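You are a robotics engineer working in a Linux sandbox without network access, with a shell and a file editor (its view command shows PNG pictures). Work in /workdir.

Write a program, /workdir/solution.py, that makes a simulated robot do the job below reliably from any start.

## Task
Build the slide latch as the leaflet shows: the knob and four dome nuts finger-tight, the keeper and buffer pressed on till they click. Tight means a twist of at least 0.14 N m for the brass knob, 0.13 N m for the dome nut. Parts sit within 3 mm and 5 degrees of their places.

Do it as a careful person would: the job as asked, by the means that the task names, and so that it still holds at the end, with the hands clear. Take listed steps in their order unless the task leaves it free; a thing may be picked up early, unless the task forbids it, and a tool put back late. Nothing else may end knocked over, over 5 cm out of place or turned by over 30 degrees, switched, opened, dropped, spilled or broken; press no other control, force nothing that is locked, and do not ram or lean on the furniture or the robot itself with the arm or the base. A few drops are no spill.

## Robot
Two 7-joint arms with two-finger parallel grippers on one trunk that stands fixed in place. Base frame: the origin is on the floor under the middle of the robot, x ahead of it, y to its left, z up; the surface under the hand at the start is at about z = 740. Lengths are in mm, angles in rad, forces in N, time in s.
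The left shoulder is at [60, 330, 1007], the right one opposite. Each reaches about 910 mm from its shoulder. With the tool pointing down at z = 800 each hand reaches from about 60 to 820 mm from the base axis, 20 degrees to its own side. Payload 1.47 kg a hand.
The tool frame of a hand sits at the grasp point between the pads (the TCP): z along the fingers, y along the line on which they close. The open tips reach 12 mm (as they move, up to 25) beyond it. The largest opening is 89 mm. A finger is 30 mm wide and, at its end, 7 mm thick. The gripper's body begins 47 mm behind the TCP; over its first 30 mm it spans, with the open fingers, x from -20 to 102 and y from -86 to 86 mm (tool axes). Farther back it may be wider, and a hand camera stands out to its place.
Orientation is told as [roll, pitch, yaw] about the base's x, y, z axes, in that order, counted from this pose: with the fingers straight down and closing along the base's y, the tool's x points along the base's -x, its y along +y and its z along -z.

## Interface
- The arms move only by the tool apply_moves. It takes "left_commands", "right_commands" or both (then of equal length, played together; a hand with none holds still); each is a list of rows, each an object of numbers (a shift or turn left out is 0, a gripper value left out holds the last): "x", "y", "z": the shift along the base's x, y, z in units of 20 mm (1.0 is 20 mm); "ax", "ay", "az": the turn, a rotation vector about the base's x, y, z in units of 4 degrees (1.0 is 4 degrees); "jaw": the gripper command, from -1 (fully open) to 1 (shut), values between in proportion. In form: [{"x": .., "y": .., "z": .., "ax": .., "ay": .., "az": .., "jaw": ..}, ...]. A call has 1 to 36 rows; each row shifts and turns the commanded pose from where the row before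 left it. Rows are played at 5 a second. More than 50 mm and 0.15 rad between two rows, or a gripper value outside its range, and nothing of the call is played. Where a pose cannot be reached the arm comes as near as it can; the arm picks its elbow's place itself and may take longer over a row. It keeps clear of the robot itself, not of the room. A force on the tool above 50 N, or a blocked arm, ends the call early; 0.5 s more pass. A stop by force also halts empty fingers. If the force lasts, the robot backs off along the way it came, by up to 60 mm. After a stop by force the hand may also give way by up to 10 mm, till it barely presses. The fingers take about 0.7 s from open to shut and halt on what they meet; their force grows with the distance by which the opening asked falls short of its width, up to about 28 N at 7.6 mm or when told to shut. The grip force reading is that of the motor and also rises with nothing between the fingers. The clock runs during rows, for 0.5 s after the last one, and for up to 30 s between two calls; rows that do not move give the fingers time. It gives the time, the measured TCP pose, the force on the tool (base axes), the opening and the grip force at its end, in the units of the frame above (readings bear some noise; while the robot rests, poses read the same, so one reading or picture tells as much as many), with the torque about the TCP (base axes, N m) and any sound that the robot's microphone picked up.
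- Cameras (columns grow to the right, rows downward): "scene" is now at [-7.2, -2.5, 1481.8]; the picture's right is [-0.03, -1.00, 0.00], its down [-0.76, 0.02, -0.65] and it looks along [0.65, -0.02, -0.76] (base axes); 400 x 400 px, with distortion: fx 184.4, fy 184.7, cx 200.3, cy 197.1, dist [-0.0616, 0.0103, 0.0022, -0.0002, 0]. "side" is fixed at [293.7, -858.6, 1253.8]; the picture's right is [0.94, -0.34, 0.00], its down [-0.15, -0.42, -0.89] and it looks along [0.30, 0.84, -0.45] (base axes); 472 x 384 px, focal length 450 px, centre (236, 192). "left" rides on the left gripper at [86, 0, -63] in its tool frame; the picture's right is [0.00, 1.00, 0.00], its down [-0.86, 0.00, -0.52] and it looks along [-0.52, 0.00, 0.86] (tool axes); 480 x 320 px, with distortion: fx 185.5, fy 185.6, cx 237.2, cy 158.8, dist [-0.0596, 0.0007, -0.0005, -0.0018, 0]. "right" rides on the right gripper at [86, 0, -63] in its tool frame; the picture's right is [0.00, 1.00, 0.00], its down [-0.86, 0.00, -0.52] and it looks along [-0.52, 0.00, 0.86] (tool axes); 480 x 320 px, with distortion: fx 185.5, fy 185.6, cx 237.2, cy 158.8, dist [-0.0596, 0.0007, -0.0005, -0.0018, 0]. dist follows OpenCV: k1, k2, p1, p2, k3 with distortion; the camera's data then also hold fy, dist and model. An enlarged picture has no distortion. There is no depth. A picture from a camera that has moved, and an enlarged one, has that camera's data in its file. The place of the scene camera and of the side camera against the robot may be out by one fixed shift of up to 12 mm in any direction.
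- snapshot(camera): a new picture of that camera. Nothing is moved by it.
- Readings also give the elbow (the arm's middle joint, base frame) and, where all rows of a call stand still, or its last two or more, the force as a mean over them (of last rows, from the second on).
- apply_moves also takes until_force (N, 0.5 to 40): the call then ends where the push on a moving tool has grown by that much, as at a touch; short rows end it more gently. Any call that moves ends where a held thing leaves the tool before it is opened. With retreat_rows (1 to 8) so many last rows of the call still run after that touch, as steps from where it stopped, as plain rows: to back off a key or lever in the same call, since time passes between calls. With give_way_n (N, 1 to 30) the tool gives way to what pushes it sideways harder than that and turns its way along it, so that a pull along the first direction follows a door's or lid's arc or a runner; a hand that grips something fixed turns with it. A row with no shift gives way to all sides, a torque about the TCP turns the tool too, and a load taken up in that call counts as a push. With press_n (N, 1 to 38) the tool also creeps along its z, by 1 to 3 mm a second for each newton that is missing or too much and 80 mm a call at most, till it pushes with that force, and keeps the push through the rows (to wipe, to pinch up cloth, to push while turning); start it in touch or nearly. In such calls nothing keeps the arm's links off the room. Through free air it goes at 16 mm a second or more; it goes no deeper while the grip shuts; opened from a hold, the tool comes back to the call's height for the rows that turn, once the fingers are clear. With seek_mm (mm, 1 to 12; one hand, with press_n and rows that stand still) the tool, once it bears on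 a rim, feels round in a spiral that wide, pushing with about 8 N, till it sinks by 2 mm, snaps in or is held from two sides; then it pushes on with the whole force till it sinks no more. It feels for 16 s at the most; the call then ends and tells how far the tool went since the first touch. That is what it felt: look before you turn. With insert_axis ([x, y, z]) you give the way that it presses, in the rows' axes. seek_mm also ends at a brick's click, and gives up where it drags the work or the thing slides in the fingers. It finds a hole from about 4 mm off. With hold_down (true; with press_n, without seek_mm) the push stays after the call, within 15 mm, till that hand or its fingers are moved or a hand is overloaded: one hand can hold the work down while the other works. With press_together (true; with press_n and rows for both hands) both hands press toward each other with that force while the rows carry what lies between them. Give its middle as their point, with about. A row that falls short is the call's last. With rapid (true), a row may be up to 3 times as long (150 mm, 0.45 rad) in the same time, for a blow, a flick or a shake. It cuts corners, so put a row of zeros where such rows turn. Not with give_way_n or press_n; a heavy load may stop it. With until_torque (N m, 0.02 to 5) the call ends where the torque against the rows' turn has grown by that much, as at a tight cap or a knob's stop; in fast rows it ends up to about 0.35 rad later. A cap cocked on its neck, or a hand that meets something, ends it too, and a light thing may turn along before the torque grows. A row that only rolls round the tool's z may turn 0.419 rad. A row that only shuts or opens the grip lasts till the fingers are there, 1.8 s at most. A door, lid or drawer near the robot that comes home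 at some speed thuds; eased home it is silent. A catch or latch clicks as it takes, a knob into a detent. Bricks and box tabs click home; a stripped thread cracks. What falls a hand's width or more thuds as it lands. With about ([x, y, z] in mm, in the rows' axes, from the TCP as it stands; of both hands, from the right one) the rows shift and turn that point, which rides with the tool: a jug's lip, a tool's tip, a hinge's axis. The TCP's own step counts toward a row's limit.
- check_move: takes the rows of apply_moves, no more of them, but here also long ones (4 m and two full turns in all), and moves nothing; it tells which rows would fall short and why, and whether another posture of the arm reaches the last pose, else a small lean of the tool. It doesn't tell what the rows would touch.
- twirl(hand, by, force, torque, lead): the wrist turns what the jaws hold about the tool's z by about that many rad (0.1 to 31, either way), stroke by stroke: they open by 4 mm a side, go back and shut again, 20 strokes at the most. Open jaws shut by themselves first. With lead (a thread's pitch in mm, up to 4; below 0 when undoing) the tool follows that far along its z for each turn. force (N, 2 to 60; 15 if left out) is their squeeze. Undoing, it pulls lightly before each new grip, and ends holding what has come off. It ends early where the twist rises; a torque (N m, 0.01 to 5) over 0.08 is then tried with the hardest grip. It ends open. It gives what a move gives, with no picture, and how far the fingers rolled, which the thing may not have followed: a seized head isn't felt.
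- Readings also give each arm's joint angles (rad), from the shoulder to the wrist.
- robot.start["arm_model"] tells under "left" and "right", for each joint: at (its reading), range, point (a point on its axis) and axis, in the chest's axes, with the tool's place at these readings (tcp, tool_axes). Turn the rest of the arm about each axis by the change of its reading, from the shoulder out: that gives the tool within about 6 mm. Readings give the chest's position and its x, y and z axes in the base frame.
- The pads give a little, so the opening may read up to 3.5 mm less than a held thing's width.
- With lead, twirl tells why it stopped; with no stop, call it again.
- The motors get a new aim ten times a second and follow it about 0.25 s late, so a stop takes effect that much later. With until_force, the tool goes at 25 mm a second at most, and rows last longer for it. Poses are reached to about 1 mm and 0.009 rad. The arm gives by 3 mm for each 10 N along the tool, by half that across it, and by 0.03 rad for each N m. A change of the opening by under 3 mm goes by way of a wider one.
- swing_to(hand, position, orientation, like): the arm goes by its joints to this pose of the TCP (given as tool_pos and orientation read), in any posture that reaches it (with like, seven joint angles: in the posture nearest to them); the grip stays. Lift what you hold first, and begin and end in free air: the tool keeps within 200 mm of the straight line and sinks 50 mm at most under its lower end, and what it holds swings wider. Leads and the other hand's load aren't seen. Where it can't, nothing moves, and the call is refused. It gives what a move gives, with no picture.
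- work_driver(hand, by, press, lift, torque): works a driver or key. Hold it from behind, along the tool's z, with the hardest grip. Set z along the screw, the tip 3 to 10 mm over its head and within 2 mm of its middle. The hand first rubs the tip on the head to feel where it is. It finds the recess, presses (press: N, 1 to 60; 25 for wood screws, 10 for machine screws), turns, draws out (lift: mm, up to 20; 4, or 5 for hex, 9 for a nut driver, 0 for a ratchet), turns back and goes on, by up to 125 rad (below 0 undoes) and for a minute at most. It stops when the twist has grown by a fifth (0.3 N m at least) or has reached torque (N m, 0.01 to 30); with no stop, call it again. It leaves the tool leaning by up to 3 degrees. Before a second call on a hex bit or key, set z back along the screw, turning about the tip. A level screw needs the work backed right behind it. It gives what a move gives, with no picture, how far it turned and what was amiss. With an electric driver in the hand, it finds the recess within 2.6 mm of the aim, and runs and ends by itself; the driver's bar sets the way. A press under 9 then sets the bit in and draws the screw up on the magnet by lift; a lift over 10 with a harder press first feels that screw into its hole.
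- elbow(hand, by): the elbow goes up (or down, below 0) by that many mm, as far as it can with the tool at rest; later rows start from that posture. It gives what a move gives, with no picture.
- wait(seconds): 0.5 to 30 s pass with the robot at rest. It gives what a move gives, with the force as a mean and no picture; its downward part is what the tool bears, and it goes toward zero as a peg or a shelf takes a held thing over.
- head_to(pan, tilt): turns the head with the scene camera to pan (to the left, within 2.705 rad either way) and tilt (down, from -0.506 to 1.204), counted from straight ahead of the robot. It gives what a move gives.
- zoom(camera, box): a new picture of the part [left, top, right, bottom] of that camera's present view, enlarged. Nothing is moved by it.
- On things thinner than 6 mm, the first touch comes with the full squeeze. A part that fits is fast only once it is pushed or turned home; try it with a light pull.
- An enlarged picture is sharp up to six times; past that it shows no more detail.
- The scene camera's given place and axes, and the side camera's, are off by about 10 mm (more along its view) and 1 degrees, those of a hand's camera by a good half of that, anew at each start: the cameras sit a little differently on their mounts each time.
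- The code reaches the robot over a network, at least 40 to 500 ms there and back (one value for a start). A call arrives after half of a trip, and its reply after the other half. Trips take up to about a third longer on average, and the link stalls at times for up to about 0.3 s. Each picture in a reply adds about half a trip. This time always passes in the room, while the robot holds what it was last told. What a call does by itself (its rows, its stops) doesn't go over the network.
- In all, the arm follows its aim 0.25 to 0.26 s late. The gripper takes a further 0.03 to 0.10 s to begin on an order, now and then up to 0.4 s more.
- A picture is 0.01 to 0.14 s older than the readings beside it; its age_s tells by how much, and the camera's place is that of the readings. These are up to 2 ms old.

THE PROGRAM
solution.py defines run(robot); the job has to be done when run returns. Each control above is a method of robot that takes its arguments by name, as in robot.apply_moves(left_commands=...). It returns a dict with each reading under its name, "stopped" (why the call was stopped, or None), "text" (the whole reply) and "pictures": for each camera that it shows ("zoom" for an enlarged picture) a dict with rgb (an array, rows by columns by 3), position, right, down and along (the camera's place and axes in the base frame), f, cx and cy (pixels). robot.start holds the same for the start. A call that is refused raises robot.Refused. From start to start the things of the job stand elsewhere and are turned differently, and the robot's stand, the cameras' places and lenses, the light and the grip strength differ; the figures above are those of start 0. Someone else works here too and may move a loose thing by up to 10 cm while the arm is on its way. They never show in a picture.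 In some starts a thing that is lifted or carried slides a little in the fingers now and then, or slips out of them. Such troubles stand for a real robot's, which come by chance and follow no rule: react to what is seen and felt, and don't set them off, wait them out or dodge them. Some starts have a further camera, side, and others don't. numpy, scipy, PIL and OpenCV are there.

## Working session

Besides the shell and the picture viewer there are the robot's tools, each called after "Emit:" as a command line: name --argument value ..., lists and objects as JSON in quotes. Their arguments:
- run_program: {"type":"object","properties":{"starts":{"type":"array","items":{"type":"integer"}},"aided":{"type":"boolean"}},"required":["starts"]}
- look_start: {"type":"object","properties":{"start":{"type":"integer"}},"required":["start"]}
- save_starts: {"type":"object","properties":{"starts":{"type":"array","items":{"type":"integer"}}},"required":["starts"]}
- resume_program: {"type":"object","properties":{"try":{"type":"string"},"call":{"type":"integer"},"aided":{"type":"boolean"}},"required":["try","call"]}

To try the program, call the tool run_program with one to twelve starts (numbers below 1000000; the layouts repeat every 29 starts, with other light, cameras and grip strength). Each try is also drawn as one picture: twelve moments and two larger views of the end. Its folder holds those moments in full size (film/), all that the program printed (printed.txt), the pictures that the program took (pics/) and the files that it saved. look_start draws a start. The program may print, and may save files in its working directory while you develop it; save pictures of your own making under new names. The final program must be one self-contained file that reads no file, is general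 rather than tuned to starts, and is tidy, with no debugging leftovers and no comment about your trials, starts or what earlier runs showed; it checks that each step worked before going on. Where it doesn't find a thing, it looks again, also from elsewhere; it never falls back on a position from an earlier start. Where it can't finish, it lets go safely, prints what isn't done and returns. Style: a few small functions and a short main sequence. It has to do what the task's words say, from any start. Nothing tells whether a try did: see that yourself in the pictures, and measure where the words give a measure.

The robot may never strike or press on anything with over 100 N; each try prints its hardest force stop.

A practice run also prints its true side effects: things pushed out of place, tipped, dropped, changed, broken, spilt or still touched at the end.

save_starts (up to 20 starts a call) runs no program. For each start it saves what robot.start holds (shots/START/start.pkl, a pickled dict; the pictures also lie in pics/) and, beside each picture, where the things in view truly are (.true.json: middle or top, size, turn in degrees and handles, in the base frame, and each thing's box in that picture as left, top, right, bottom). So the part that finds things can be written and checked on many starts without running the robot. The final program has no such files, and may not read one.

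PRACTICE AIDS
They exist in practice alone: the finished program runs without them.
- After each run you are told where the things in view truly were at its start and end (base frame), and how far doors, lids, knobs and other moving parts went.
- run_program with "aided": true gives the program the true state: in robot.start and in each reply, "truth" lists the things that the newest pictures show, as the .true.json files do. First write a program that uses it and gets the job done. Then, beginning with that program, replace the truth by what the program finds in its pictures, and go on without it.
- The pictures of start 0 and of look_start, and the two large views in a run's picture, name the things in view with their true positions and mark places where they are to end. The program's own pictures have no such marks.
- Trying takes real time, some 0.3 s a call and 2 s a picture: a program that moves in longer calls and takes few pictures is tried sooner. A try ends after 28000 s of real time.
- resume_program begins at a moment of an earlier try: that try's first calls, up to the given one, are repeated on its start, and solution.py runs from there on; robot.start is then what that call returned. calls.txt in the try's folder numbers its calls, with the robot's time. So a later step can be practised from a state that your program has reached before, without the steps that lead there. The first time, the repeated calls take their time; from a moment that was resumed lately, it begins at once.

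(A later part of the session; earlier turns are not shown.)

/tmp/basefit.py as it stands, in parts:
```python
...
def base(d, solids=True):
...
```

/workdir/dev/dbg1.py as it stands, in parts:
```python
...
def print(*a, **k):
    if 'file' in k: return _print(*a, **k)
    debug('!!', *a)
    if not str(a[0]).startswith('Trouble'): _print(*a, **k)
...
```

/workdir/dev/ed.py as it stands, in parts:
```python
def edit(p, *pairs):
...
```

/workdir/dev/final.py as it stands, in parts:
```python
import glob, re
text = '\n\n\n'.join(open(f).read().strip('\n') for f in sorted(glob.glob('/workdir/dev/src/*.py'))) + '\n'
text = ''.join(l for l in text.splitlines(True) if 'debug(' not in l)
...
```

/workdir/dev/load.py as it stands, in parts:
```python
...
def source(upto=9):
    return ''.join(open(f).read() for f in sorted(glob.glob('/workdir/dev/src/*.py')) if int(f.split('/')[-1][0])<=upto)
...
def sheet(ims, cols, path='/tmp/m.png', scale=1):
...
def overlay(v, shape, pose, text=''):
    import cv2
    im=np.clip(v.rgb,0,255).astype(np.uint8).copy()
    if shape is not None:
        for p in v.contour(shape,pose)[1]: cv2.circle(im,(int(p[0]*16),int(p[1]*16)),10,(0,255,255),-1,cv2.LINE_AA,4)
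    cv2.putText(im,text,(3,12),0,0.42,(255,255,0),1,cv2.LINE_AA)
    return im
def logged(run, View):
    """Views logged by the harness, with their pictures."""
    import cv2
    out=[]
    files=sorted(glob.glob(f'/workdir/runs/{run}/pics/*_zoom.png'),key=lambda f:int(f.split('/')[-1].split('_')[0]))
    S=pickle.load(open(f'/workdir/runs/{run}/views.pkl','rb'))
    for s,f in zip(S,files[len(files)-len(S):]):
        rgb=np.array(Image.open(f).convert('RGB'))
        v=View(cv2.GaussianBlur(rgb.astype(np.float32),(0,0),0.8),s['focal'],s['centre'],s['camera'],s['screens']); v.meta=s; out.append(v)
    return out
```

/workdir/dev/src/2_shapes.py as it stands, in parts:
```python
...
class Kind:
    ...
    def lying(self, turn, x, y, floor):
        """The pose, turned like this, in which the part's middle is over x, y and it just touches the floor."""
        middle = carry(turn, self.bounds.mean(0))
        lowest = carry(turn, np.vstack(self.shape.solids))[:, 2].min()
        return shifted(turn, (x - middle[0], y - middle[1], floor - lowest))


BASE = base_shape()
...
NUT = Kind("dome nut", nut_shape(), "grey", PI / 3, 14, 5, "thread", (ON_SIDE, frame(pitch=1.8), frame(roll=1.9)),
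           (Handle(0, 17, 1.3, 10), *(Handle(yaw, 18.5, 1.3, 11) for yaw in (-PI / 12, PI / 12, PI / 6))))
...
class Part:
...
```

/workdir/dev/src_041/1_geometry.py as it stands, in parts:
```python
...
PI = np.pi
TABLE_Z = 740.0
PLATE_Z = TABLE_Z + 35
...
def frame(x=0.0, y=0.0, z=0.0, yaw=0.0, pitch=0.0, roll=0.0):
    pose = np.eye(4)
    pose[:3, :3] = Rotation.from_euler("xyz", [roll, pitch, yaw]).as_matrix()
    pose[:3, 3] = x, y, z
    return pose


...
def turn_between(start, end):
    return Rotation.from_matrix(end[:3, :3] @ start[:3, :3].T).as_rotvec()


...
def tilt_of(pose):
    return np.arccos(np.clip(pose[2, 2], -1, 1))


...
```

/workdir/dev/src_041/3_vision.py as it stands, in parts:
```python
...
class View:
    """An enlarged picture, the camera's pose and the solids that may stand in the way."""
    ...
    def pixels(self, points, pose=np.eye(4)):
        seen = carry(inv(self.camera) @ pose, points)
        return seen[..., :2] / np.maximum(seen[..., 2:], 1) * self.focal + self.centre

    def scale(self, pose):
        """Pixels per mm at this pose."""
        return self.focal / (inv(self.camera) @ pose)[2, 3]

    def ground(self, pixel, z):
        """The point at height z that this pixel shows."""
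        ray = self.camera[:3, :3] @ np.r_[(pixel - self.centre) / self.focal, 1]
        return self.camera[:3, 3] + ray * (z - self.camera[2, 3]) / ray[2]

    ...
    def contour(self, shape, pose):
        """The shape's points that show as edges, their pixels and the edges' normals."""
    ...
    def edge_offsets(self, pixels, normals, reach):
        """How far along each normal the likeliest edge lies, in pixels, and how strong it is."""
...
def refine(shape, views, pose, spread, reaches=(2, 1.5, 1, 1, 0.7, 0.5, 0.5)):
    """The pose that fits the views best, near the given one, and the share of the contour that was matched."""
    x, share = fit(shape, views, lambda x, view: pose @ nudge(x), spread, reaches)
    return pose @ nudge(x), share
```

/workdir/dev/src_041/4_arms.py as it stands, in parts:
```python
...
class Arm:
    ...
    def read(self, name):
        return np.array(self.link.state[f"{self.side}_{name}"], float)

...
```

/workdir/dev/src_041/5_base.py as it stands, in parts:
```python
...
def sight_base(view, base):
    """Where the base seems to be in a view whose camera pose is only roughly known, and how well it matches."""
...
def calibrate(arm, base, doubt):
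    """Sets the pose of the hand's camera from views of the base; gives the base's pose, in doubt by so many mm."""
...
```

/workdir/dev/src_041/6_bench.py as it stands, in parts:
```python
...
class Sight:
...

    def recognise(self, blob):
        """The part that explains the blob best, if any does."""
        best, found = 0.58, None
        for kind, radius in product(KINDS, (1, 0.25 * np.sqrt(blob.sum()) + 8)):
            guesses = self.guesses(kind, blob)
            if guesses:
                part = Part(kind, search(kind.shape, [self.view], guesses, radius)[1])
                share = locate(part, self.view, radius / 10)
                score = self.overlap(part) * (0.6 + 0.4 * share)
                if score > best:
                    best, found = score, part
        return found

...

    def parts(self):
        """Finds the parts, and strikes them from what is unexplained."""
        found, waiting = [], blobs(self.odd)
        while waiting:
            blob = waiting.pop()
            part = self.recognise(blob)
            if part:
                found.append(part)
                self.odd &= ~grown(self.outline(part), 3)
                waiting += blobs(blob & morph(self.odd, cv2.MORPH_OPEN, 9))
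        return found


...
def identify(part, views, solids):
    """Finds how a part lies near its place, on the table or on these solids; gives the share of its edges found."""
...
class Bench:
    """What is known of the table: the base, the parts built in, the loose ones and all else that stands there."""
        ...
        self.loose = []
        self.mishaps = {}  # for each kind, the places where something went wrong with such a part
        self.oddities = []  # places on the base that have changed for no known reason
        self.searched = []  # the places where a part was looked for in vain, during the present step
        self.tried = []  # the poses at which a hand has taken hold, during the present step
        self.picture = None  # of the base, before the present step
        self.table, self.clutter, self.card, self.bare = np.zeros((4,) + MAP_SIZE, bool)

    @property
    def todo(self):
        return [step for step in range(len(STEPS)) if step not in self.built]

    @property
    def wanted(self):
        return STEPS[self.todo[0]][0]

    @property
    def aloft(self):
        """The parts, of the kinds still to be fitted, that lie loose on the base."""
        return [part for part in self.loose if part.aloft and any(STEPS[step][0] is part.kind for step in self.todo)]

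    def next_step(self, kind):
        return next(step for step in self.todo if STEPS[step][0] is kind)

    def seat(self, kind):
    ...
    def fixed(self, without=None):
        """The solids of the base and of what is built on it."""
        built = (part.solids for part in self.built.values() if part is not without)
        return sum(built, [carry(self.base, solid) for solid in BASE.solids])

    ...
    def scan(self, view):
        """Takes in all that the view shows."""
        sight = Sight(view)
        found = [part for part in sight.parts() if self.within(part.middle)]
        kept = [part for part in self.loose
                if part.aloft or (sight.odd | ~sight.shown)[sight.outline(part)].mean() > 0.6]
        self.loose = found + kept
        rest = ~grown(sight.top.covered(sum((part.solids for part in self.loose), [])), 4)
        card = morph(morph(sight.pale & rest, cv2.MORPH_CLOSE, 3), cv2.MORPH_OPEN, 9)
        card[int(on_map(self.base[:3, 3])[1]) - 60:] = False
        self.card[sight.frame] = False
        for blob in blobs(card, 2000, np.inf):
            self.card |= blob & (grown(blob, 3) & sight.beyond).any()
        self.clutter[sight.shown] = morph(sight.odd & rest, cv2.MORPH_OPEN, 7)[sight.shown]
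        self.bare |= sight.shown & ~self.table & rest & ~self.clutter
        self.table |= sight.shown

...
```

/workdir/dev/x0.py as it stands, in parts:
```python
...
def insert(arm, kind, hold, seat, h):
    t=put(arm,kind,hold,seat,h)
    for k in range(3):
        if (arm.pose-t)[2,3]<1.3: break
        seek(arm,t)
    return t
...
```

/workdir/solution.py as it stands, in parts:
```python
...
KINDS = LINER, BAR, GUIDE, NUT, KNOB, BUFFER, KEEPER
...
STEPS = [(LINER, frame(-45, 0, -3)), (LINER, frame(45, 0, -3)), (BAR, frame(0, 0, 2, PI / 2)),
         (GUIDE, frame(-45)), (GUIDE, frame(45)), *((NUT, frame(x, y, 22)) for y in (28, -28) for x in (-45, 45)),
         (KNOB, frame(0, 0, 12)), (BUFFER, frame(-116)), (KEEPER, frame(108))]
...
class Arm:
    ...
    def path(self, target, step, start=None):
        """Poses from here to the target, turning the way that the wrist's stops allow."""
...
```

```bash
cd /workdir; grep -v "? rest\|stroke \|spot \|in hand\|taken\|creep\|lower\|turned\|pull" runs/043_start152/debug.txt | cut -c1-200 | head -70
```

```text
[23] calibrated right 5 0.88 [ -1.24   6.56  12.71   0.37 -11.18   1.68   8.19   8.37   0.22 -11.54]
[41] calibrated left 5 0.87 [-3.97  4.34  1.36 -0.35 -8.93  6.92 -0.02 -0.   -0.   -0.02]
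[41] base [ 724.92 -129.99  775.22] 0.05138165992546462
[60] survey [('buffer', 562, -247), ('dome nut', 573, -96), ('knob', 641, -147), ('keeper', 746, -336), ('liner', 806, -137)]
[60] STEP 6 dome nut round 1 t 1701.5
[64]   changes []
[73]   examined dome nut 0.83 [572.41 -95.39 749.52] tilt 1
[73]     truth [572.0, -95.0, 749.0] tilt 0 yaw -156.0 guess [573. -96. 749.] 27s
[83]   closed 16.9 17 0.06 0.06 Grip
[98]   strokes right 0.06 120
[134]   tight after 4.64 turns
[137]   seen 0.84 [ 0.17  0.26 -0.09] [-0.68 -0.25  9.17]
[137] STEP 7 dome nut round 1 t 1869.0
[141]   changes []
[188] survey [('knob', 641, -146), ('keeper', 747, -336), ('buffer', 562, -247), ('liner', 806, -137)]
[198]   examined dome nut 0.32 [ 982.55 -342.84  767.9 ] tilt 95
[198]     truth [797.0, -141.0, 748.0] tilt 108 yaw -177.0 guess [ 964. -357.  749.] 40s
[209]   examined dome nut 0.59 [644.7  279.42 761.39] tilt 15
[209]     truth [753.0, -85.0, 806.0] tilt 0 yaw 43.0 guess [645. 280. 749.] 38s
[209] !! Trouble: no dome nut is to be seen.
[209] STEP 7 dome nut round 2 t 2002.9
[219]   changes []
[266] survey [('knob', 641, -147), ('keeper', 747, -335), ('buffer', 562, -247), ('liner', 806, -137)]
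[276]   examined dome nut 0.84 [ 810.27 -123.08  748.44] tilt 102
[276]     truth [810.0, -123.0, 748.0] tilt 101 yaw -63.0 guess [ 816. -116.  749.] 38s
[279] !! Trouble: something is in the fingers' way.
[279] STEP 7 dome nut round 3 t 2157.7
[287]   changes []
[296]   examined dome nut 0.87 [ 810.84 -122.79  748.39] tilt 102
[296]     truth [811.0, -123.0, 748.0] tilt 101 yaw -62.0 guess [ 810. -123.  748.] 36s
[301]   closed 20.8 20.9 0.3 0.3 Pinch
[301]   aside [511.06 -67.1 ] drop -0.7 tilt 102 102 hand 0.3
[305] STEP 7 dome nut round 4 t 2235.7
[309]   changes []
[318]   examined dome nut 0.9 [519.89 -65.36 748.26] tilt 101
[318]     truth [520.0, -65.0, 748.0] tilt 101 yaw -168.0 guess [520. -65. 748.] 31s
[323]   closed 19.7 18.5 1.4 0.37 WaistGrip
[323]   aside [520. -65.] drop 11.2 tilt 0 14 hand 1.15
[327] STEP 7 dome nut round 5 t 2298.4
[332]   changes []
[341]   examined dome nut 0.89 [514.03 -64.19 749.9 ] tilt 0
[341]     truth [514.0, -64.0, 749.0] tilt 0 yaw 2.0 guess [520. -65. 749.] 30s
[350]   closed 16.7 17 0 0.0 Grip
[362]   strokes right 0 180
[391]   tight after 4.64 turns
[394]   seen 0.85 [-0.43 -0.21 -0.15] [1.02 0.4  8.74]
[394] STEP 8 dome nut round 1 t 2456.3
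[399]   changes []
[446] survey [('knob', 640, -147), ('keeper', 747, -336), ('buffer', 562, -247)]
[456]   examined dome nut 0.78 [ 798.7  -140.93  749.06] tilt 90
[456]     truth [799.0, -141.0, 748.0] tilt 90 yaw -161.0 guess [ 800. -142.  749.] 37s
[464]   closed 17.5 18.5 -1.2 0.44 WaistGrip
[464]   aside [520.   -55.61] drop -4.0 tilt 90 90 hand 0.37
[468] STEP 8 dome nut round 2 t 2603.3
[473]   changes []
[482]   examined dome nut 0.92 [524.36 -67.52 748.26] tilt 102
[482]     truth [524.0, -67.0, 748.0] tilt 101 yaw -89.0 guess [520. -65. 749.] 30s
[490]   closed 19.6 18.5 1.4 0.38 WaistGrip
[490]   aside [520. -65.] drop 11.2 tilt 0 14 hand 1.15
[494] STEP 8 dome nut round 3 t 2678.0
[501]   changes []
[510]   examined dome nut 0.89 [518.76 -59.29 749.26] tilt 1
[510]     truth [519.0, -59.0, 749.0] tilt 0 yaw 88.0 guess [520. -65. 749.] 29s
[519]   closed 17.0 17 0 0.01 Grip
[539]   strokes right 0 240
[561]   tight after 4.64 turns
[564]   seen 0.88 [ 0.49  0.27 -0.24] [-0.78 -0.03  8.95]
[571] !! RESULT ok worst 1.1 t 2847.8
[571] !! calls 571 pictures 119 real s 1929
```

```bash
cd /workdir; cat > /tmp/e.py <<'EOF'
import sys; sys.path.insert(0,'/workdir/dev')
from ed import edit
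edit('6_bench.py',
 ('''    def recognise(self, blob):
        """The part that explains the blob best, if any does."""''','''    def recognise(self, blob, kinds):
        """The part of one of these kinds that explains the blob best, if any does."""'''),
 ('product(KINDS, (1, 0.25','product(kinds, (1, 0.25'),
 ('''    def parts(self):
        """Finds the parts, and strikes''','''    def parts(self, kinds):
        """Finds the parts of these kinds, and strikes'''),
 ('self.recognise(blob)','self.recognise(blob, kinds)'),
 ('''    @property
    def aloft(self):
        """The parts, of the kinds still to be fitted, that lie loose on the base."""
        return [part for part in self.loose if part.aloft and any(STEPS[step][0] is part.kind for step in self.todo)]
''','''    @property
    def needed(self):
        return [kind for kind in KINDS if any(STEPS[step][0] is kind for step in self.todo)]

    @property
    def aloft(self):
        """The parts still to be fitted that lie loose on the base."""
        return [part for part in self.loose if part.aloft and part.kind in self.needed]
'''),
 ('sight.parts()','sight.parts(self.needed)'))
EOF
python3 /tmp/e.py; python3 dev/final.py; cp solution.py dev/final_044.py; cp -r dev/src dev/src_044; grep -n "debug\|truth\|open(" solution.py | head
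```

```text
big fit 24
big calibrate 23
big advance 25
unused def run
unused var lays hold
1978 lines
```

Emit:
run_program --starts '[15,16,17,18,19,20]'

```text
start 15: the program ran to its end; ended at 1348 s after 672 calls; force stops 0; side effects: none; picture: runs/044_start15/film.png
truly, at the start (base frame, mm): nylon liner middle [548.0, -40.0, 748.0], turned -92.0 degrees; bolt guide middle [537.0, 194.0, 751.0], turned -137.0 degrees; nylon liner middle [424.0, 50.0, 748.0], turned 15.0 degrees; bolt guide middle [490.0, 34.0, 751.0], turned -4.0 degrees; slide bar middle [412.0, -70.0, 748.0], turned 113.0 degrees; brass knob middle [416.0, -202.0, 760.0], turned -131.0 degrees; dome nut middle [534.0, -170.0, 749.0], turned -110.0 degrees; dome nut middle [740.0, -308.0, 749.0], turned -134.0 degrees; dome nut middle [469.0, -359.0, 749.0], turned 176.0 degrees; brass keeper middle [619.0, -305.0, 751.0], turned -93.0 degrees; rubber buffer middle [489.0, -89.0, 749.0], turned 115.0 degrees; cracked wheel middle [545.0, 330.0, 751.0], turned -90.0 degrees; axle nut middle [620.0, 441.0, 826.0], turned -90.0 degrees; cheek plate middle [620.0, 473.0, 818.0], turned -90.0 degrees
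truly, at the end (base frame, mm): nylon liner middle [625.0, -35.0, 780.0], turned -90.0 degrees; bolt guide middle [626.0, -125.0, 786.0], turned -90.0 degrees; nylon liner middle [625.0, -125.0, 780.0], turned -90.0 degrees; bolt guide middle [625.0, -34.0, 786.0], turned -90.0 degrees; slide bar middle [625.0, -80.0, 785.0], turned 89.0 degrees; brass knob middle [625.0, -80.0, 807.0], turned -88.0 degrees; dome nut middle [653.0, -125.0, 806.0], turned 44.0 degrees; dome nut middle [597.0, -125.0, 806.0], turned -18.0 degrees; dome nut middle [597.0, -35.0, 806.0], turned 42.0 degrees; dome nut middle [653.0, -35.0, 806.0], turned -16.0 degrees; brass keeper middle [625.0, -188.0, 786.0], turned -90.0 degrees; rubber buffer middle [625.0, 36.0, 784.0], turned 144.0 degrees; combination spanner middle [460.0, 495.0, 757.0], turned -90.0 degrees; spanner rest middle [460.0, 495.0, 747.0], turned -90.0 degrees; axle nut middle [620.0, 505.0, 826.0], turned -90.0 degrees; axle nut middle [620.0, 441.0, 826.0], turned -90.0 degrees

start 16: the program ran to its end; ended at 1274 s after 710 calls; force stops 0; side effects: none; picture: runs/044_start16/film.png
truly, at the start (base frame, mm): nylon liner middle [596.0, 299.0, 748.0], turned 146.0 degrees; bolt guide middle [756.0, 415.0, 751.0], turned 10.0 degrees; nylon liner middle [559.0, 371.0, 748.0], turned -140.0 degrees; bolt guide middle [759.0, 307.0, 751.0], turned 161.0 degrees; slide bar middle [567.0, 168.0, 748.0], turned -79.0 degrees; brass knob middle [514.0, 48.0, 760.0], turned 101.0 degrees; dome nut middle [651.0, -183.0, 749.0], turned -80.0 degrees; dome nut middle [595.0, 28.0, 749.0], turned -159.0 degrees; dome nut middle [707.0, -104.0, 749.0], turned -61.0 degrees; brass keeper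 middle [580.0, -33.0, 751.0], turned -78.0 degrees; rubber buffer middle [483.0, 167.0, 749.0], turned 179.0 degrees
truly, at the end (base frame, mm): nylon liner middle [725.0, 25.0, 780.0], turned 90.0 degrees; bolt guide middle [726.0, 25.0, 786.0], turned 90.0 degrees; nylon liner middle [725.0, 115.0, 780.0], turned -91.0 degrees; bolt guide middle [724.0, 115.0, 786.0], turned 89.0 degrees; slide bar middle [725.0, 69.0, 785.0], turned -91.0 degrees; brass knob middle [725.0, 69.0, 807.0], turned 173.0 degrees; dome nut middle [753.0, 25.0, 806.0], turned 45.0 degrees; dome nut middle [753.0, 115.0, 806.0], turned -47.0 degrees; dome nut middle [697.0, 115.0, 806.0], turned 131.0 degrees; dome nut middle [697.0, 25.0, 806.0], turned -18.0 degrees; brass keeper middle [725.0, -38.0, 786.0], turned -89.0 degrees; rubber buffer middle [725.0, 186.0, 784.0], turned -150.0 degrees; combination spanner middle [560.0, 645.0, 757.0], turned -90.0 degrees; spanner rest middle [560.0, 645.0, 747.0], turned -90.0 degrees; cracked wheel middle [645.0, 480.0, 751.0], turned -90.0 degrees; cheek plate middle [720.0, 623.0, 818.0], turned -90.0 degrees

start 17: the program ran to its end; ended at 2607 s after 1344 calls; force stops 0; side effects: none; picture: runs/044_start17/film.png
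truly, at the start (base frame, mm): nylon liner middle [685.0, 185.0, 748.0], turned 149.0 degrees; bolt guide middle [562.0, 143.0, 751.0], turned 73.0 degrees; nylon liner middle [597.0, -75.0, 748.0], turned 100.0 degrees; bolt guide middle [514.0, 250.0, 751.0], turned -179.0 degrees; slide bar middle [436.0, -37.0, 748.0], turned 86.0 degrees; brass knob middle [526.0, -152.0, 760.0], turned 85.0 degrees; dome nut middle [588.0, -190.0, 749.0], turned -178.0 degrees; dome nut middle [735.0, -328.0, 749.0], turned 137.0 degrees; dome nut middle [446.0, -199.0, 749.0], turned 121.0 degrees; brass keeper middle [665.0, -219.0, 751.0], turned -35.0 degrees; rubber buffer middle [542.0, -8.0, 749.0], turned -59.0 degrees; cracked wheel middle [595.0, 380.0, 751.0], turned -90.0 degrees; axle nut middle [670.0, 491.0, 826.0], turned -90.0 degrees; combination spanner middle [510.0, 545.0, 757.0], turned -90.0 degrees; cheek plate middle [670.0, 523.0, 818.0], turned -90.0 degrees; spanner rest middle [510.0, 545.0, 747.0], turned -90.0 degrees
truly, at the end (base frame, mm): nylon liner middle [674.0, -75.0, 780.0], turned 90.0 degrees; bolt guide middle [675.0, -75.0, 786.0], turned 89.0 degrees; nylon liner middle [676.0, 15.0, 780.0], turned 90.0 degrees; bolt guide middle [675.0, 15.0, 786.0], turned -90.0 degrees; slide bar middle [675.0, -30.0, 785.0], turned 89.0 degrees; brass knob middle [675.0, -30.0, 807.0], turned 132.0 degrees; dome nut middle [647.0, 15.0, 806.0], turned -78.0 degrees; dome nut middle [703.0, 15.0, 806.0], turned -76.0 degrees; dome nut middle [647.0, -75.0, 806.0], turned 163.0 degrees; dome nut middle [703.0, -75.0, 806.0], turned 163.0 degrees; brass keeper middle [675.0, -138.0, 786.0], turned -90.0 degrees; rubber buffer middle [675.0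, 86.0, 784.0], turned -34.0 degrees; combination spanner middle [510.0, 545.0, 757.0], turned -90.0 degrees; spanner rest middle [510.0, 545.0, 747.0], turned -90.0 degrees; cracked wheel middle [595.0, 380.0, 751.0], turned -90.0 degrees; axle nut middle [670.0, 491.0, 826.0], turned -90.0 degrees
Trouble: the guide is not where it was.
Trouble: the right hand did not get where it should (stopped in row 9 (right hand): the held thing left the tool; the commanded pose is now the measured one).
Trouble: no dome nut is to be seen.
Trouble: no dome nut is to be seen.
Trouble: no dome nut is to be seen.
Trouble: the fingers missed the dome nut.

start 18: the program ran to its end; ended at 1354 s after 735 calls; force stops 0; side effects: none; picture: runs/044_start18/film.png
truly, at the start (base frame, mm): nylon liner middle [675.0, 199.0, 748.0], turned 100.0 degrees; bolt guide middle [424.0, 253.0, 751.0], turned 122.0 degrees; nylon liner middle [546.0, 311.0, 748.0], turned 125.0 degrees; bolt guide middle [441.0, 362.0, 751.0], turned -59.0 degrees; slide bar middle [414.0, 102.0, 748.0], turned 180.0 degrees; brass knob middle [553.0, -206.0, 760.0], turned 171.0 degrees; dome nut middle [548.0, -153.0, 749.0], turned -57.0 degrees; dome nut middle [486.0, 25.0, 749.0], turned -108.0 degrees; dome nut middle [509.0, -143.0, 749.0], turned -172.0 degrees; dome nut middle [468.0, -111.0, 749.0], turned 107.0 degrees; brass keeper middle [347.0, -158.0, 751.0], turned -55.0 degrees; rubber buffer middle [341.0, 289.0, 749.0], turned -13.0 degrees; cracked wheel middle [495.0, 480.0, 751.0], turned -90.0 degrees; axle nut middle [570.0, 591.0, 826.0], turned -90.0 degrees; cheek plate middle [570.0, 623.0, 818.0], turned -90.0 degrees; axle nut middle [570.0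, 655.0, 826.0], turned -90.0 degrees
truly, at the end (base frame, mm): nylon liner middle [574.0, 25.0, 780.0], turned -90.0 degrees; bolt guide middle [576.0, 115.0, 786.0], turned 91.0 degrees; nylon liner middle [576.0, 115.0, 780.0], turned 90.0 degrees; bolt guide middle [575.0, 25.0, 786.0], turned -90.0 degrees; slide bar middle [575.0, 70.0, 785.0], turned 89.0 degrees; brass knob middle [575.0, 70.0, 807.0], turned -86.0 degrees; dome nut middle [547.0, 25.0, 806.0], turned 102.0 degrees; dome nut middle [603.0, 115.0, 806.0], turned 14.0 degrees; dome nut middle [547.0, 115.0, 806.0], turned 14.0 degrees; dome nut middle [603.0, 25.0, 806.0], turned -106.0 degrees; brass keeper middle [575.0, -38.0, 786.0], turned -90.0 degrees; rubber buffer middle [575.0, 186.0, 784.0], turned -72.0 degrees; cracked wheel middle [495.0, 480.0, 751.0], turned -90.0 degrees; combination spanner middle [410.0, 645.0, 757.0], turned -90.0 degrees; spanner rest middle [410.0, 645.0, 747.0], turned -90.0 degrees; axle nut middle [570.0, 591.0, 826.0], turned -90.0 degrees
Trouble: the right hand did not get where it should (stopped in row 10 (right hand): the held thing left the tool; the commanded pose is now the measured one).
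Trouble: the dome nut does not lie still.

start 19: the program ran to its end; ended at 1282 s after 671 calls; force stops 0; side effects: none; picture: runs/044_start19/film.png
truly, at the start (base frame, mm): nylon liner middle [599.0, 247.0, 748.0], turned -97.0 degrees; bolt guide middle [559.0, 307.0, 751.0], turned -83.0 degrees; nylon liner middle [572.0, 180.0, 748.0], turned -97.0 degrees; bolt guide middle [720.0, 231.0, 751.0], turned 86.0 degrees; slide bar middle [520.0, 68.0, 748.0], turned 153.0 degrees; brass knob middle [583.0, -44.0, 760.0], turned 9.0 degrees; dome nut middle [509.0, -42.0, 749.0], turned -170.0 degrees; dome nut middle [468.0, -214.0, 749.0], turned -55.0 degrees; dome nut middle [754.0, 43.0, 749.0], turned -57.0 degrees; dome nut middle [587.0, -131.0, 749.0], turned -97.0 degrees; brass keeper middle [765.0, -223.0, 751.0], turned 34.0 degrees; rubber buffer middle [526.0, -95.0, 749.0], turned -4.0 degrees
truly, at the end (base frame, mm): nylon liner middle [675.0, 65.0, 780.0], turned -91.0 degrees; bolt guide middle [675.0, -25.0, 786.0], turned 90.0 degrees; nylon liner middle [674.0, -25.0, 780.0], turned -90.0 degrees; bolt guide middle [675.0, 66.0, 786.0], turned 90.0 degrees; slide bar middle [675.0, 20.0, 785.0], turned 89.0 degrees; brass knob middle [675.0, 20.0, 807.0], turned 81.0 degrees; dome nut middle [703.0, 65.0, 806.0], turned -45.0 degrees; dome nut middle [703.0, -25.0, 806.0], turned 45.0 degrees; dome nut middle [647.0, -25.0, 806.0], turned 103.0 degrees; dome nut middle [647.0, 65.0, 806.0], turned 74.0 degrees; brass keeper middle [675.0, -88.0, 786.0], turned 90.0 degrees; rubber buffer middle [675.0, 136.0, 784.0], turned -33.0 degrees; combination spanner middle [510.0, 595.0, 757.0], turned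 -90.0 degrees; spanner rest middle [510.0, 595.0, 747.0], turned -90.0 degrees; cracked wheel middle [595.0, 430.0, 751.0], turned -90.0 degrees; cheek plate middle [670.0, 573.0, 818.0], turned -90.0 degrees
Trouble: the fingers missed the liner.

start 20: the program ran to its end; ended at 1163 s after 621 calls; force stops 0; side effects: none; picture: runs/044_start20/film.png
truly, at the start (base frame, mm): nylon liner middle [472.0, 144.0, 748.0], turned -41.0 degrees; bolt guide middle [580.0, -39.0, 751.0], turned 45.0 degrees; nylon liner middle [767.0, 276.0, 748.0], turned 113.0 degrees; bolt guide middle [628.0, 283.0, 751.0], turned -179.0 degrees; slide bar middle [536.0, 259.0, 748.0], turned -96.0 degrees; brass knob middle [543.0, -261.0, 760.0], turned -57.0 degrees; dome nut middle [485.0, -161.0, 749.0], turned 42.0 degrees; dome nut middle [725.0, -219.0, 749.0], turned 40.0 degrees; dome nut middle [639.0, -201.0, 749.0], turned 174.0 degrees; dome nut middle [752.0, 33.0, 749.0], turned -104.0 degrees; brass keeper middle [571.0, 58.0, 751.0], turned 166.0 degrees; rubber buffer middle [763.0, 104.0, 749.0], turned -142.0 degrees; cracked wheel middle [595.0, 430.0, 751.0], turned -90.0 degrees
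truly, at the end (base frame, mm): nylon liner middle [675.0, 65.0, 780.0], turned -91.0 degrees; bolt guide middle [674.0, 65.0, 786.0], turned 90.0 degrees; nylon liner middle [674.0, -25.0, 780.0], turned 90.0 degrees; bolt guide middle [675.0, -25.0, 786.0], turned -90.0 degrees; slide bar middle [675.0, 20.0, 785.0], turned -91.0 degrees; brass knob middle [675.0, 20.0, 807.0], turned 17.0 degrees; dome nut middle [703.0, 65.0, 806.0], turned -167.0 degrees; dome nut middle [647.0, 65.0, 806.0], turned 133.0 degrees; dome nut middle [703.0, -25.0, 806.0], turned -78.0 degrees; dome nut middle [647.0, -25.0, 806.0], turned -139.0 degrees; brass keeper middle [675.0, -88.0, 786.0], turned 90.0 degrees; rubber buffer middle [675.0, 136.0, 784.0], turned -173.0 degrees; combination spanner middle [510.0, 595.0, 757.0], turned -90.0 degrees; spanner rest middle [510.0, 595.0, 747.0], turned -90.0 degrees; cracked wheel middle [595.0, 430.0, 751.0], turned -90.0 degrees; axle nut middle [670.0, 541.0, 826.0], turned -90.0 degrees
```

View /workdir/runs/044_start17/film.png

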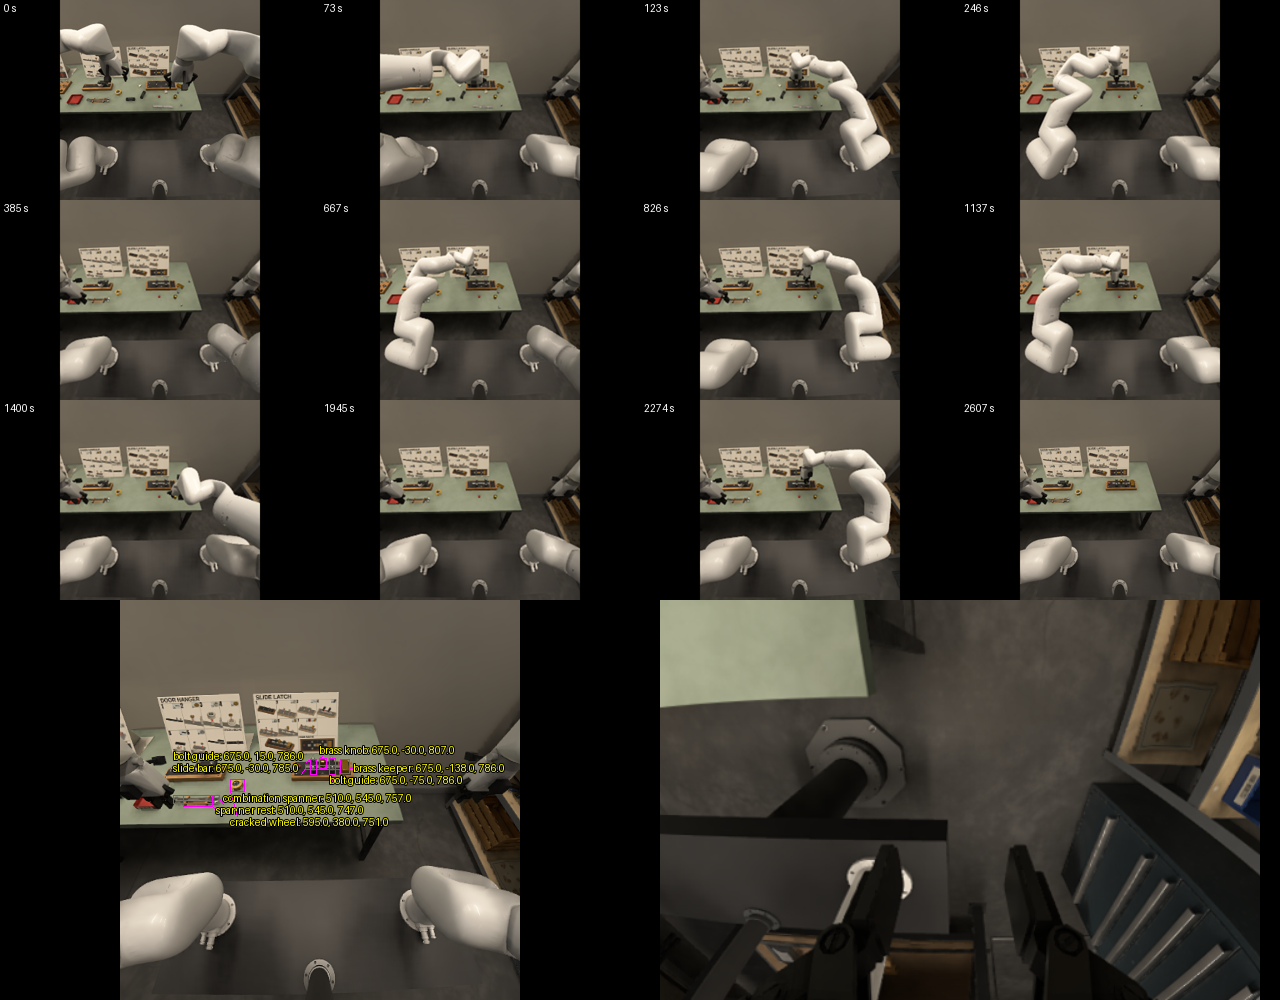

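```bash
cd /workdir; ls runs/044_start17; ls runs/044_start17/pics | wc -l; ls runs/044_start17/pics | sed -n 1,12p; head -5 runs/044_start17/calls.txt; grep -v "apply_moves$\|wait$\|zoom$" runs/044_start17/calls.txt | head -40; cat runs/044_start17/printed.txt
```

```text
calls.txt
film
film.png
pics
printed.txt
solution.py
564
000_left.json
000_left.png
000_right.json
000_right.png
000_scene.json
000_scene.png
000_side.json
000_side.png
005_zoom.json
005_zoom.png
009_zoom.json
009_zoom.png
1 5.2 s apply_moves
2 6.3 s apply_moves
3 7.4 s wait
4 7.5 s zoom
5 14.5 s apply_moves
21 38.1 s swing_to
180 267.7 s swing_to
235 373.9 s swing_to
257 411.2 s swing_to
415 750.7 s swing_to
555 1018.9 s swing_to
566 1049.9 s swing_to
702 1313.6 s swing_to
724 1370.5 s swing_to
803 1512.7 s swing_to
889 1681.8 s swing_to
975 1863.8 s swing_to
1069 2110.4 s swing_to
1114 2214.7 s swing_to
1129 2251.8 s swing_to
Trouble: the guide is not where it was.
Trouble: the right hand did not get where it should (stopped in row 9 (right hand): the held thing left the tool; the commanded pose is now the measured one).
Trouble: no dome nut is to be seen.
Trouble: no dome nut is to be seen.
Trouble: no dome nut is to be seen.
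Trouble: the fingers missed the dome nut.
```

```bash
cd /workdir; cat > dev/picsheet.py <<'EOF'
import sys,glob,json; sys.path.insert(0,'/workdir/dev')
from load import *
import cv2
run,a,b=sys.argv[1],int(sys.argv[2]),int(sys.argv[3]); sc=float(sys.argv[4]) if len(sys.argv)>4 else 0.45
fs=sorted(glob.glob(f'/workdir/runs/{run}/pics/*_zoom.png'),key=lambda f:int(f.split('/')[-1].split('_')[0]))
ims=[]
for f in fs:
    n=int(f.split('/')[-1].split('_')[0])
    if a<=n<=b:
        im=np.array(Image.open(f).convert('RGB')); j=json.load(open(f[:-3]+'json'))
        cv2.putText(im,f"{n} {np.round(j['position']).astype(int)}",(3,22),0,0.8,(255,255,0),2,cv2.LINE_AA); ims.append(im)
print(len(ims)); sheet(ims,int(1400/480/sc),scale=sc)
EOF
python3 dev/picsheet.py 044_start17 690 900 0.4
```

```text
60
```

View /tmp/m.png

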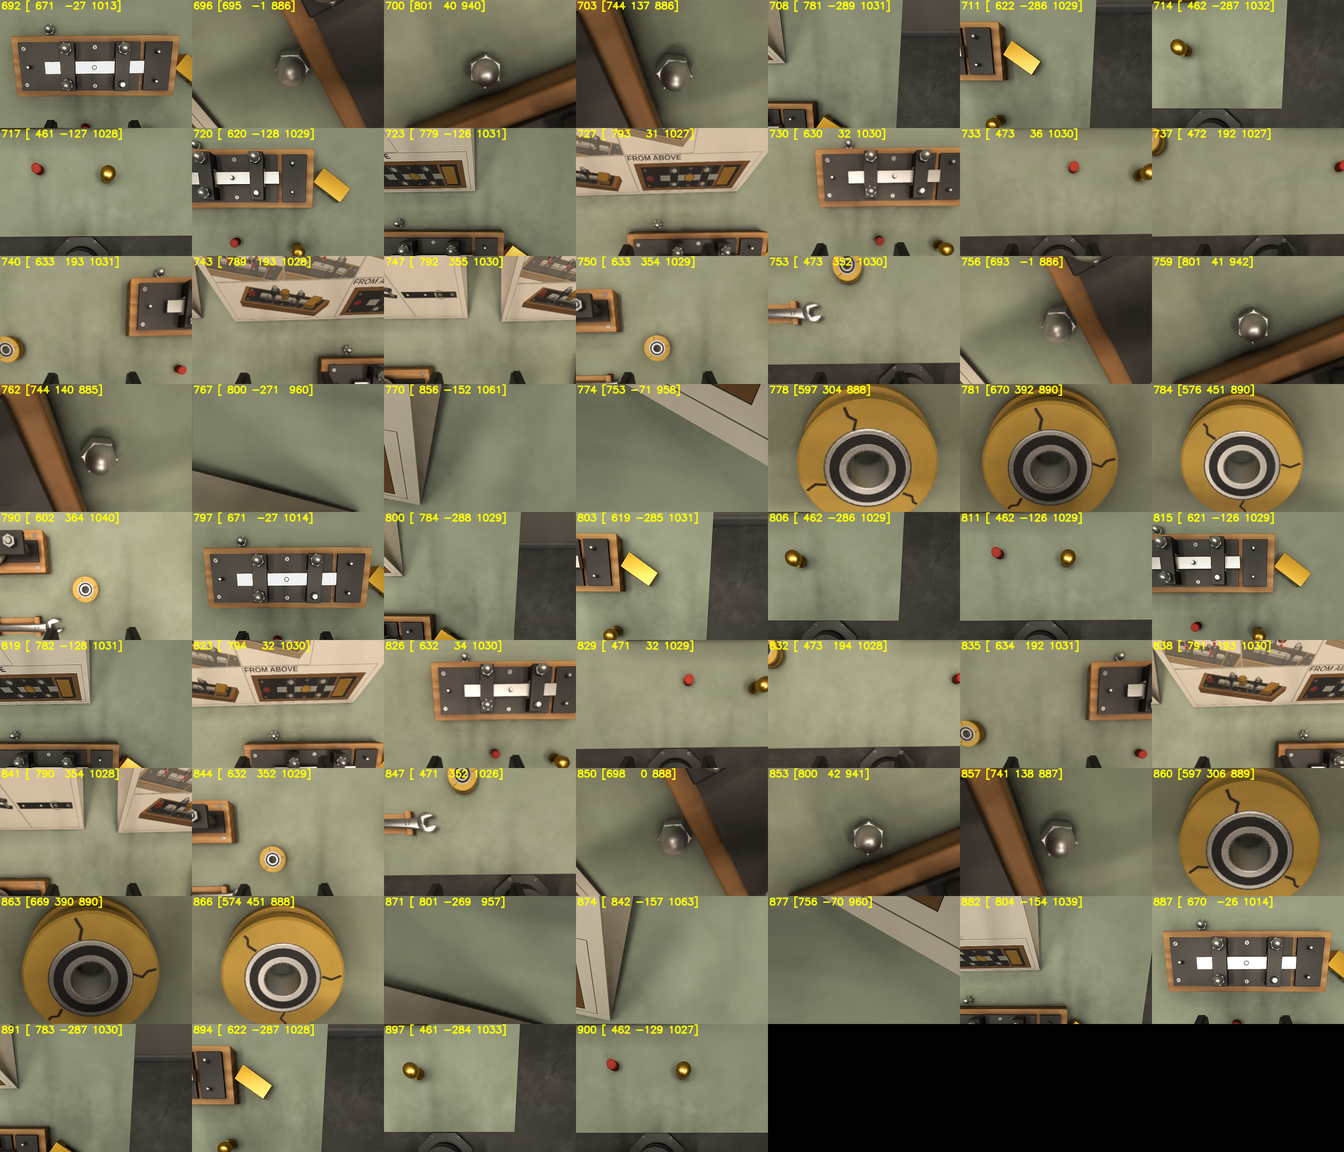

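```bash
cd /workdir; cat runs/044_start17/pics/696_zoom.json; echo; cat > dev/offline.py <<'EOF'
"""Views of a clean run, calibrated offline."""
import sys,glob,json,os; sys.path.insert(0,'/workdir/dev')
from load import *
exec(source(9)); 
def debug(*a): print(*a)
def raw(run):
    out={}
    for f in glob.glob(f'/workdir/runs/{run}/pics/*_zoom.png'):
        out[int(f.split('/')[-1].split('_')[0])]=f
    return dict(sorted(out.items()))
def view_of(f, corr=np.eye(4), screens=()):
    j=json.load(open(f[:-3]+'json')); cam=np.eye(4); cam[:3,0]=j['right']; cam[:3,1]=j['down']; cam[:3,2]=j['along']; cam[:3,3]=j['position']
    cam[:3,:3]=Rotation.from_matrix(cam[:3,:3]).as_matrix()
    rgb=cv2.GaussianBlur(np.array(Image.open(f).convert('RGB')).astype(np.float32),(0,0),0.8)
    return View(rgb,j['f'],np.array([j['cx'],j['cy']])-0.5,cam@corr,list(screens))
class Stub:
    def __init__(s,side,files): s.side=side; s.sign=1 if side=='left' else -1; s.files=list(files); s.mount=np.eye(4)
    def move(s,*a): pass
    def viewpoint(s,*a): pass
    def look(s,*a): return view_of(s.files.pop(0))
def calib(run,bx,by):
    p=f'/workdir/dev/data/cal_{run}.npy'
    if os.path.exists(p): return np.load(p)
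    F=list(raw(run).values()); r,l=Stub('right',F[1:6]),Stub('left',F[6:11])
    base=calibrate(r,frame(bx,by,PLATE_Z,-PI/2),10); calibrate(l,base,0.05)
    np.save(p,[base,r.mount,l.mount]); return np.load(p)
EOF
cat > /tmp/t.py <<'EOF'
exec(open('/workdir/dev/offline.py').read())
run='044_start17'; F=raw(run); base,R,L=calib(run,675,-30); B=Bench(base)
for i in range(5): B.built[i]=Part(STEPS[i][0],base@STEPS[i][1])
ims=[]
for tri in ((696,700,703),(756,759,762),(850,853,857)):
    V=[view_of(F[n],L,B.fixed()) for n in tri]
    g=V[1].ground(V[1].size/2,750)
    part=Part(NUT,NUT.lying(frame(),g[0],g[1],TABLE_Z)); s=identify(part,V,B.fixed()); print(tri,s,part.middle,tilt_of(part.pose),[np.median(v.rgb) for v in V])
    for v in V:
        pts,px,nm=v.contour(NUT.shape,part.pose); o,st=v.edge_offsets(px,nm,2); print('   ',len(px),np.percentile(st,[10,25,50,75]).round(1),(np.abs(o)<0.7+0.33*v.scale(part.pose)).mean().round(2),v.scale(part.pose).round(1))
        c=v.pixels(part.middle).astype(int); ims.append(overlay(v,NUT.shape,part.pose)[max(0,c[1]-80):c[1]+80,c[0]-80:c[0]+80])
sheet(ims,3,scale=2)
EOF
time python3 /tmp/t.py
```

```text
{"position": [695.4, -0.8, 886.4], "right": [-0.8675, 0.4759, -0.1447], "down": [0.3024, 0.7355, 0.6063], "along": [0.395, 0.4822, -0.7819], "f": 715.8, "cx": 247.7, "cy": 327.0, "age_s": 0.048}
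calibrated right 5 0.98 [ 2.28 -3.42 -0.99  8.43 -8.95 -1.16 -0.62 -0.03 -0.3  -0.06]
calibrated left 5 0.83 [ 3.87  6.85  0.13 -0.97 -4.65 10.21  0.12 -0.02  0.    0.03]
    ? rest 0.93 0.57 [746.02  57.2  749.17] 24
    ? rest 0.93 0.56 [746.04  57.21 749.14] 24
    ? rest 0.91 0.52 [745.72  56.88 748.72] 18
    ? rest 0.87 0.28 [746.89  58.02 746.46] 16
    ? rest 0.87 0.28 [746.89  58.03 746.44] 15
    ? rest 0.74 0.42 [745.11  57.96 746.07] 103
(696, 700, 703) 0.5676356100815724 [746.02  57.2  749.17] 0.4182141550516174 [np.float32(88.45388), np.float32(100.04335), np.float32(91.67131)]
    148 [ 1.5  5.4 12.2 51.3] 0.96 4.4
    129 [ 0.5  4.2  8.2 36.3] 0.88 4.2
    129 [ 0.   1.5  4.5 13.9] 0.83 4.7
    ? rest 0.79 0.24 [746.93  57.62 746.82] 25
    ? rest 0.77 0.53 [746.19  57.13 747.52] 91
    ? rest 0.76 0.1 [747.46  55.83 743.3 ] 2
    ? rest 0.75 0.09 [747.45  55.82 743.31] 2
    ? rest 0.73 0.09 [747.39  55.63 743.73] 2
    ? rest 0.72 0.5 [745.65  55.02 746.42] 103
(756, 759, 762) 0.24333964856281226 [746.93  57.62 746.82] 0.43901360637962644 [np.float32(101.93953), np.float32(101.03041), np.float32(100.268524)]
    155 [ 2.4  5.  17.4 54.5] 0.97 4.3
    128 [0.  1.  4.5 8.7] 0.85 4.2
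    128 [0.  0.6 2.6 5.5] 0.88 4.7
    ? rest 0.76 0.45 [750.1   58.14 749.59] 3
    ? rest 0.72 0.55 [744.28  56.41 750.89] 100
    ? rest 0.72 0.06 [747.    55.85 742.09] 13
    ? rest 0.71 0.05 [747.05  56.29 743.01] 2
    ? rest 0.71 0.06 [746.94  56.29 742.94] 3
    ? rest 0.71 0.04 [747.07  56.32 743.1 ] 3
(850, 853, 857) 0.44935423135757446 [750.1   58.14 749.59] 0.04499010876829236 [np.float32(89.58203), np.float32(100.85061), np.float32(90.14644)]
    134 [0.4 0.9 1.6 4.5] 0.91 4.3
    146 [0.  1.3 4.  8.6] 0.79 4.2
    137 [0.  0.9 2.  3.6] 0.87 4.6
real	0m22.981s
user	0m23.167s
sys	0m0.129s
```

View /tmp/m.png

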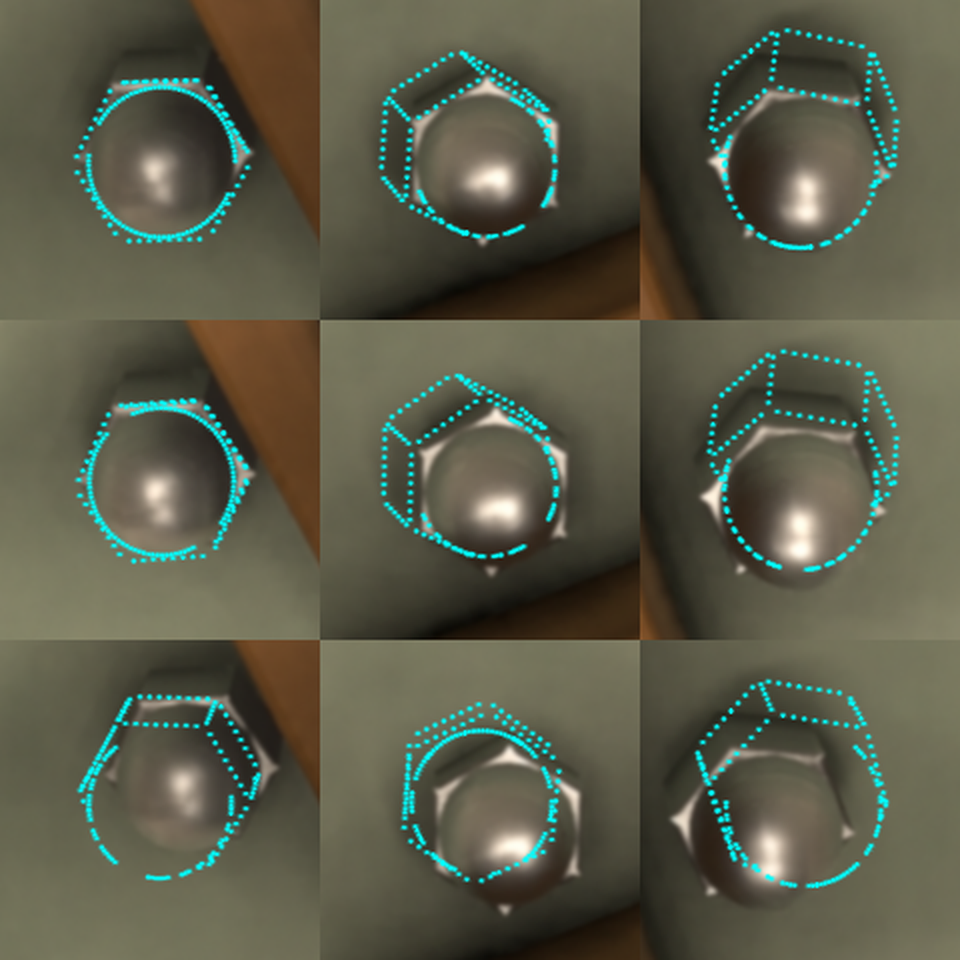

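```bash
cd /workdir; cat > /tmp/t.py <<'EOF'
exec(open('/workdir/dev/offline.py').read())
run='044_start17'; F=raw(run); base,R,L=calib(run,675,-30); N=list(F); print(N[:14]); ims=[]
for n in N[1:11]:
    v=view_of(F[n],R if n in N[1:6] else L)
    p,s=refine(BASE,[v],base,(1e-3,)*6,(0.5,)); p2,s2=sight_base(v,base)
    print(n,round(s,2),round(s2,2),(p2-base)[:3,3],1000*turn_between(base,p2),json.load(open(F[n][:-3]+'json'))['age_s'])
    if n in N[5:11]: ims.append(overlay(v,BASE,base,str(n)))
sheet(ims,3,scale=0.95)
EOF
time python3 /tmp/t.py; sed -n 18,42p runs/044_start17/calls.txt
```

```text
[5, 9, 13, 16, 20, 24, 30, 34, 38, 41, 45, 49, 53, 57]
9 0.98 0.98 [-0.01 -0.01 -0.01] [ 0.12  0.36 -0.26] 0.019
13 0.97 0.98 [-0.08  0.12  0.25] [2.02 1.01 0.61] 0.033
16 0.96 0.97 [-0.04 -0.04  0.27] [-1.08 -0.17 -1.38] 0.047
20 0.92 0.93 [-0.25 -0.09 -0.51] [-1.77  1.24  1.85] 0.024
24 0.97 0.96 [0.04 0.03 0.02] [-2.04 -1.27  0.24] 0.039
30 0.93 0.96 [-0.02 -0.39 -0.1 ] [ 5.64 -0.29  1.48] 0.041
34 0.6 0.96 [ 0.37 -0.84  0.2 ] [-4.61 -5.4  -1.93] 0.039
38 0.91 0.89 [ 0.29 -0.22  0.63] [ 6.89 -4.71 -1.74] 0.043
41 0.81 0.98 [-0.36 -0.54 -0.32] [ 4.11 -2.51 -2.09] 0.023
45 0.66 0.97 [-0.26 -0.92 -0.03] [-0.54  7.4  -2.34] 0.031
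18 31.9 s wait
19 32.0 s zoom
20 36.5 s apply_moves
21 38.1 s swing_to
22 41.2 s apply_moves
23 42.3 s wait
24 42.4 s zoom
25 46.4 s apply_moves
26 47.4 s wait
27 47.5 s zoom
28 50.8 s apply_moves
29 51.8 s wait
30 51.9 s zoom
31 53.3 s apply_moves
32 54.4 s wait
33 54.5 s zoom
34 58.0 s apply_moves
35 59.0 s wait
36 59.1 s zoom
37 63.0 s apply_moves
38 64.0 s wait
39 64.1 s zoom
40 67.1 s apply_moves
41 68.2 s wait
42 68.2 s zoom
real	0m1.394s
user	0m1.445s
sys	0m0.102s
```

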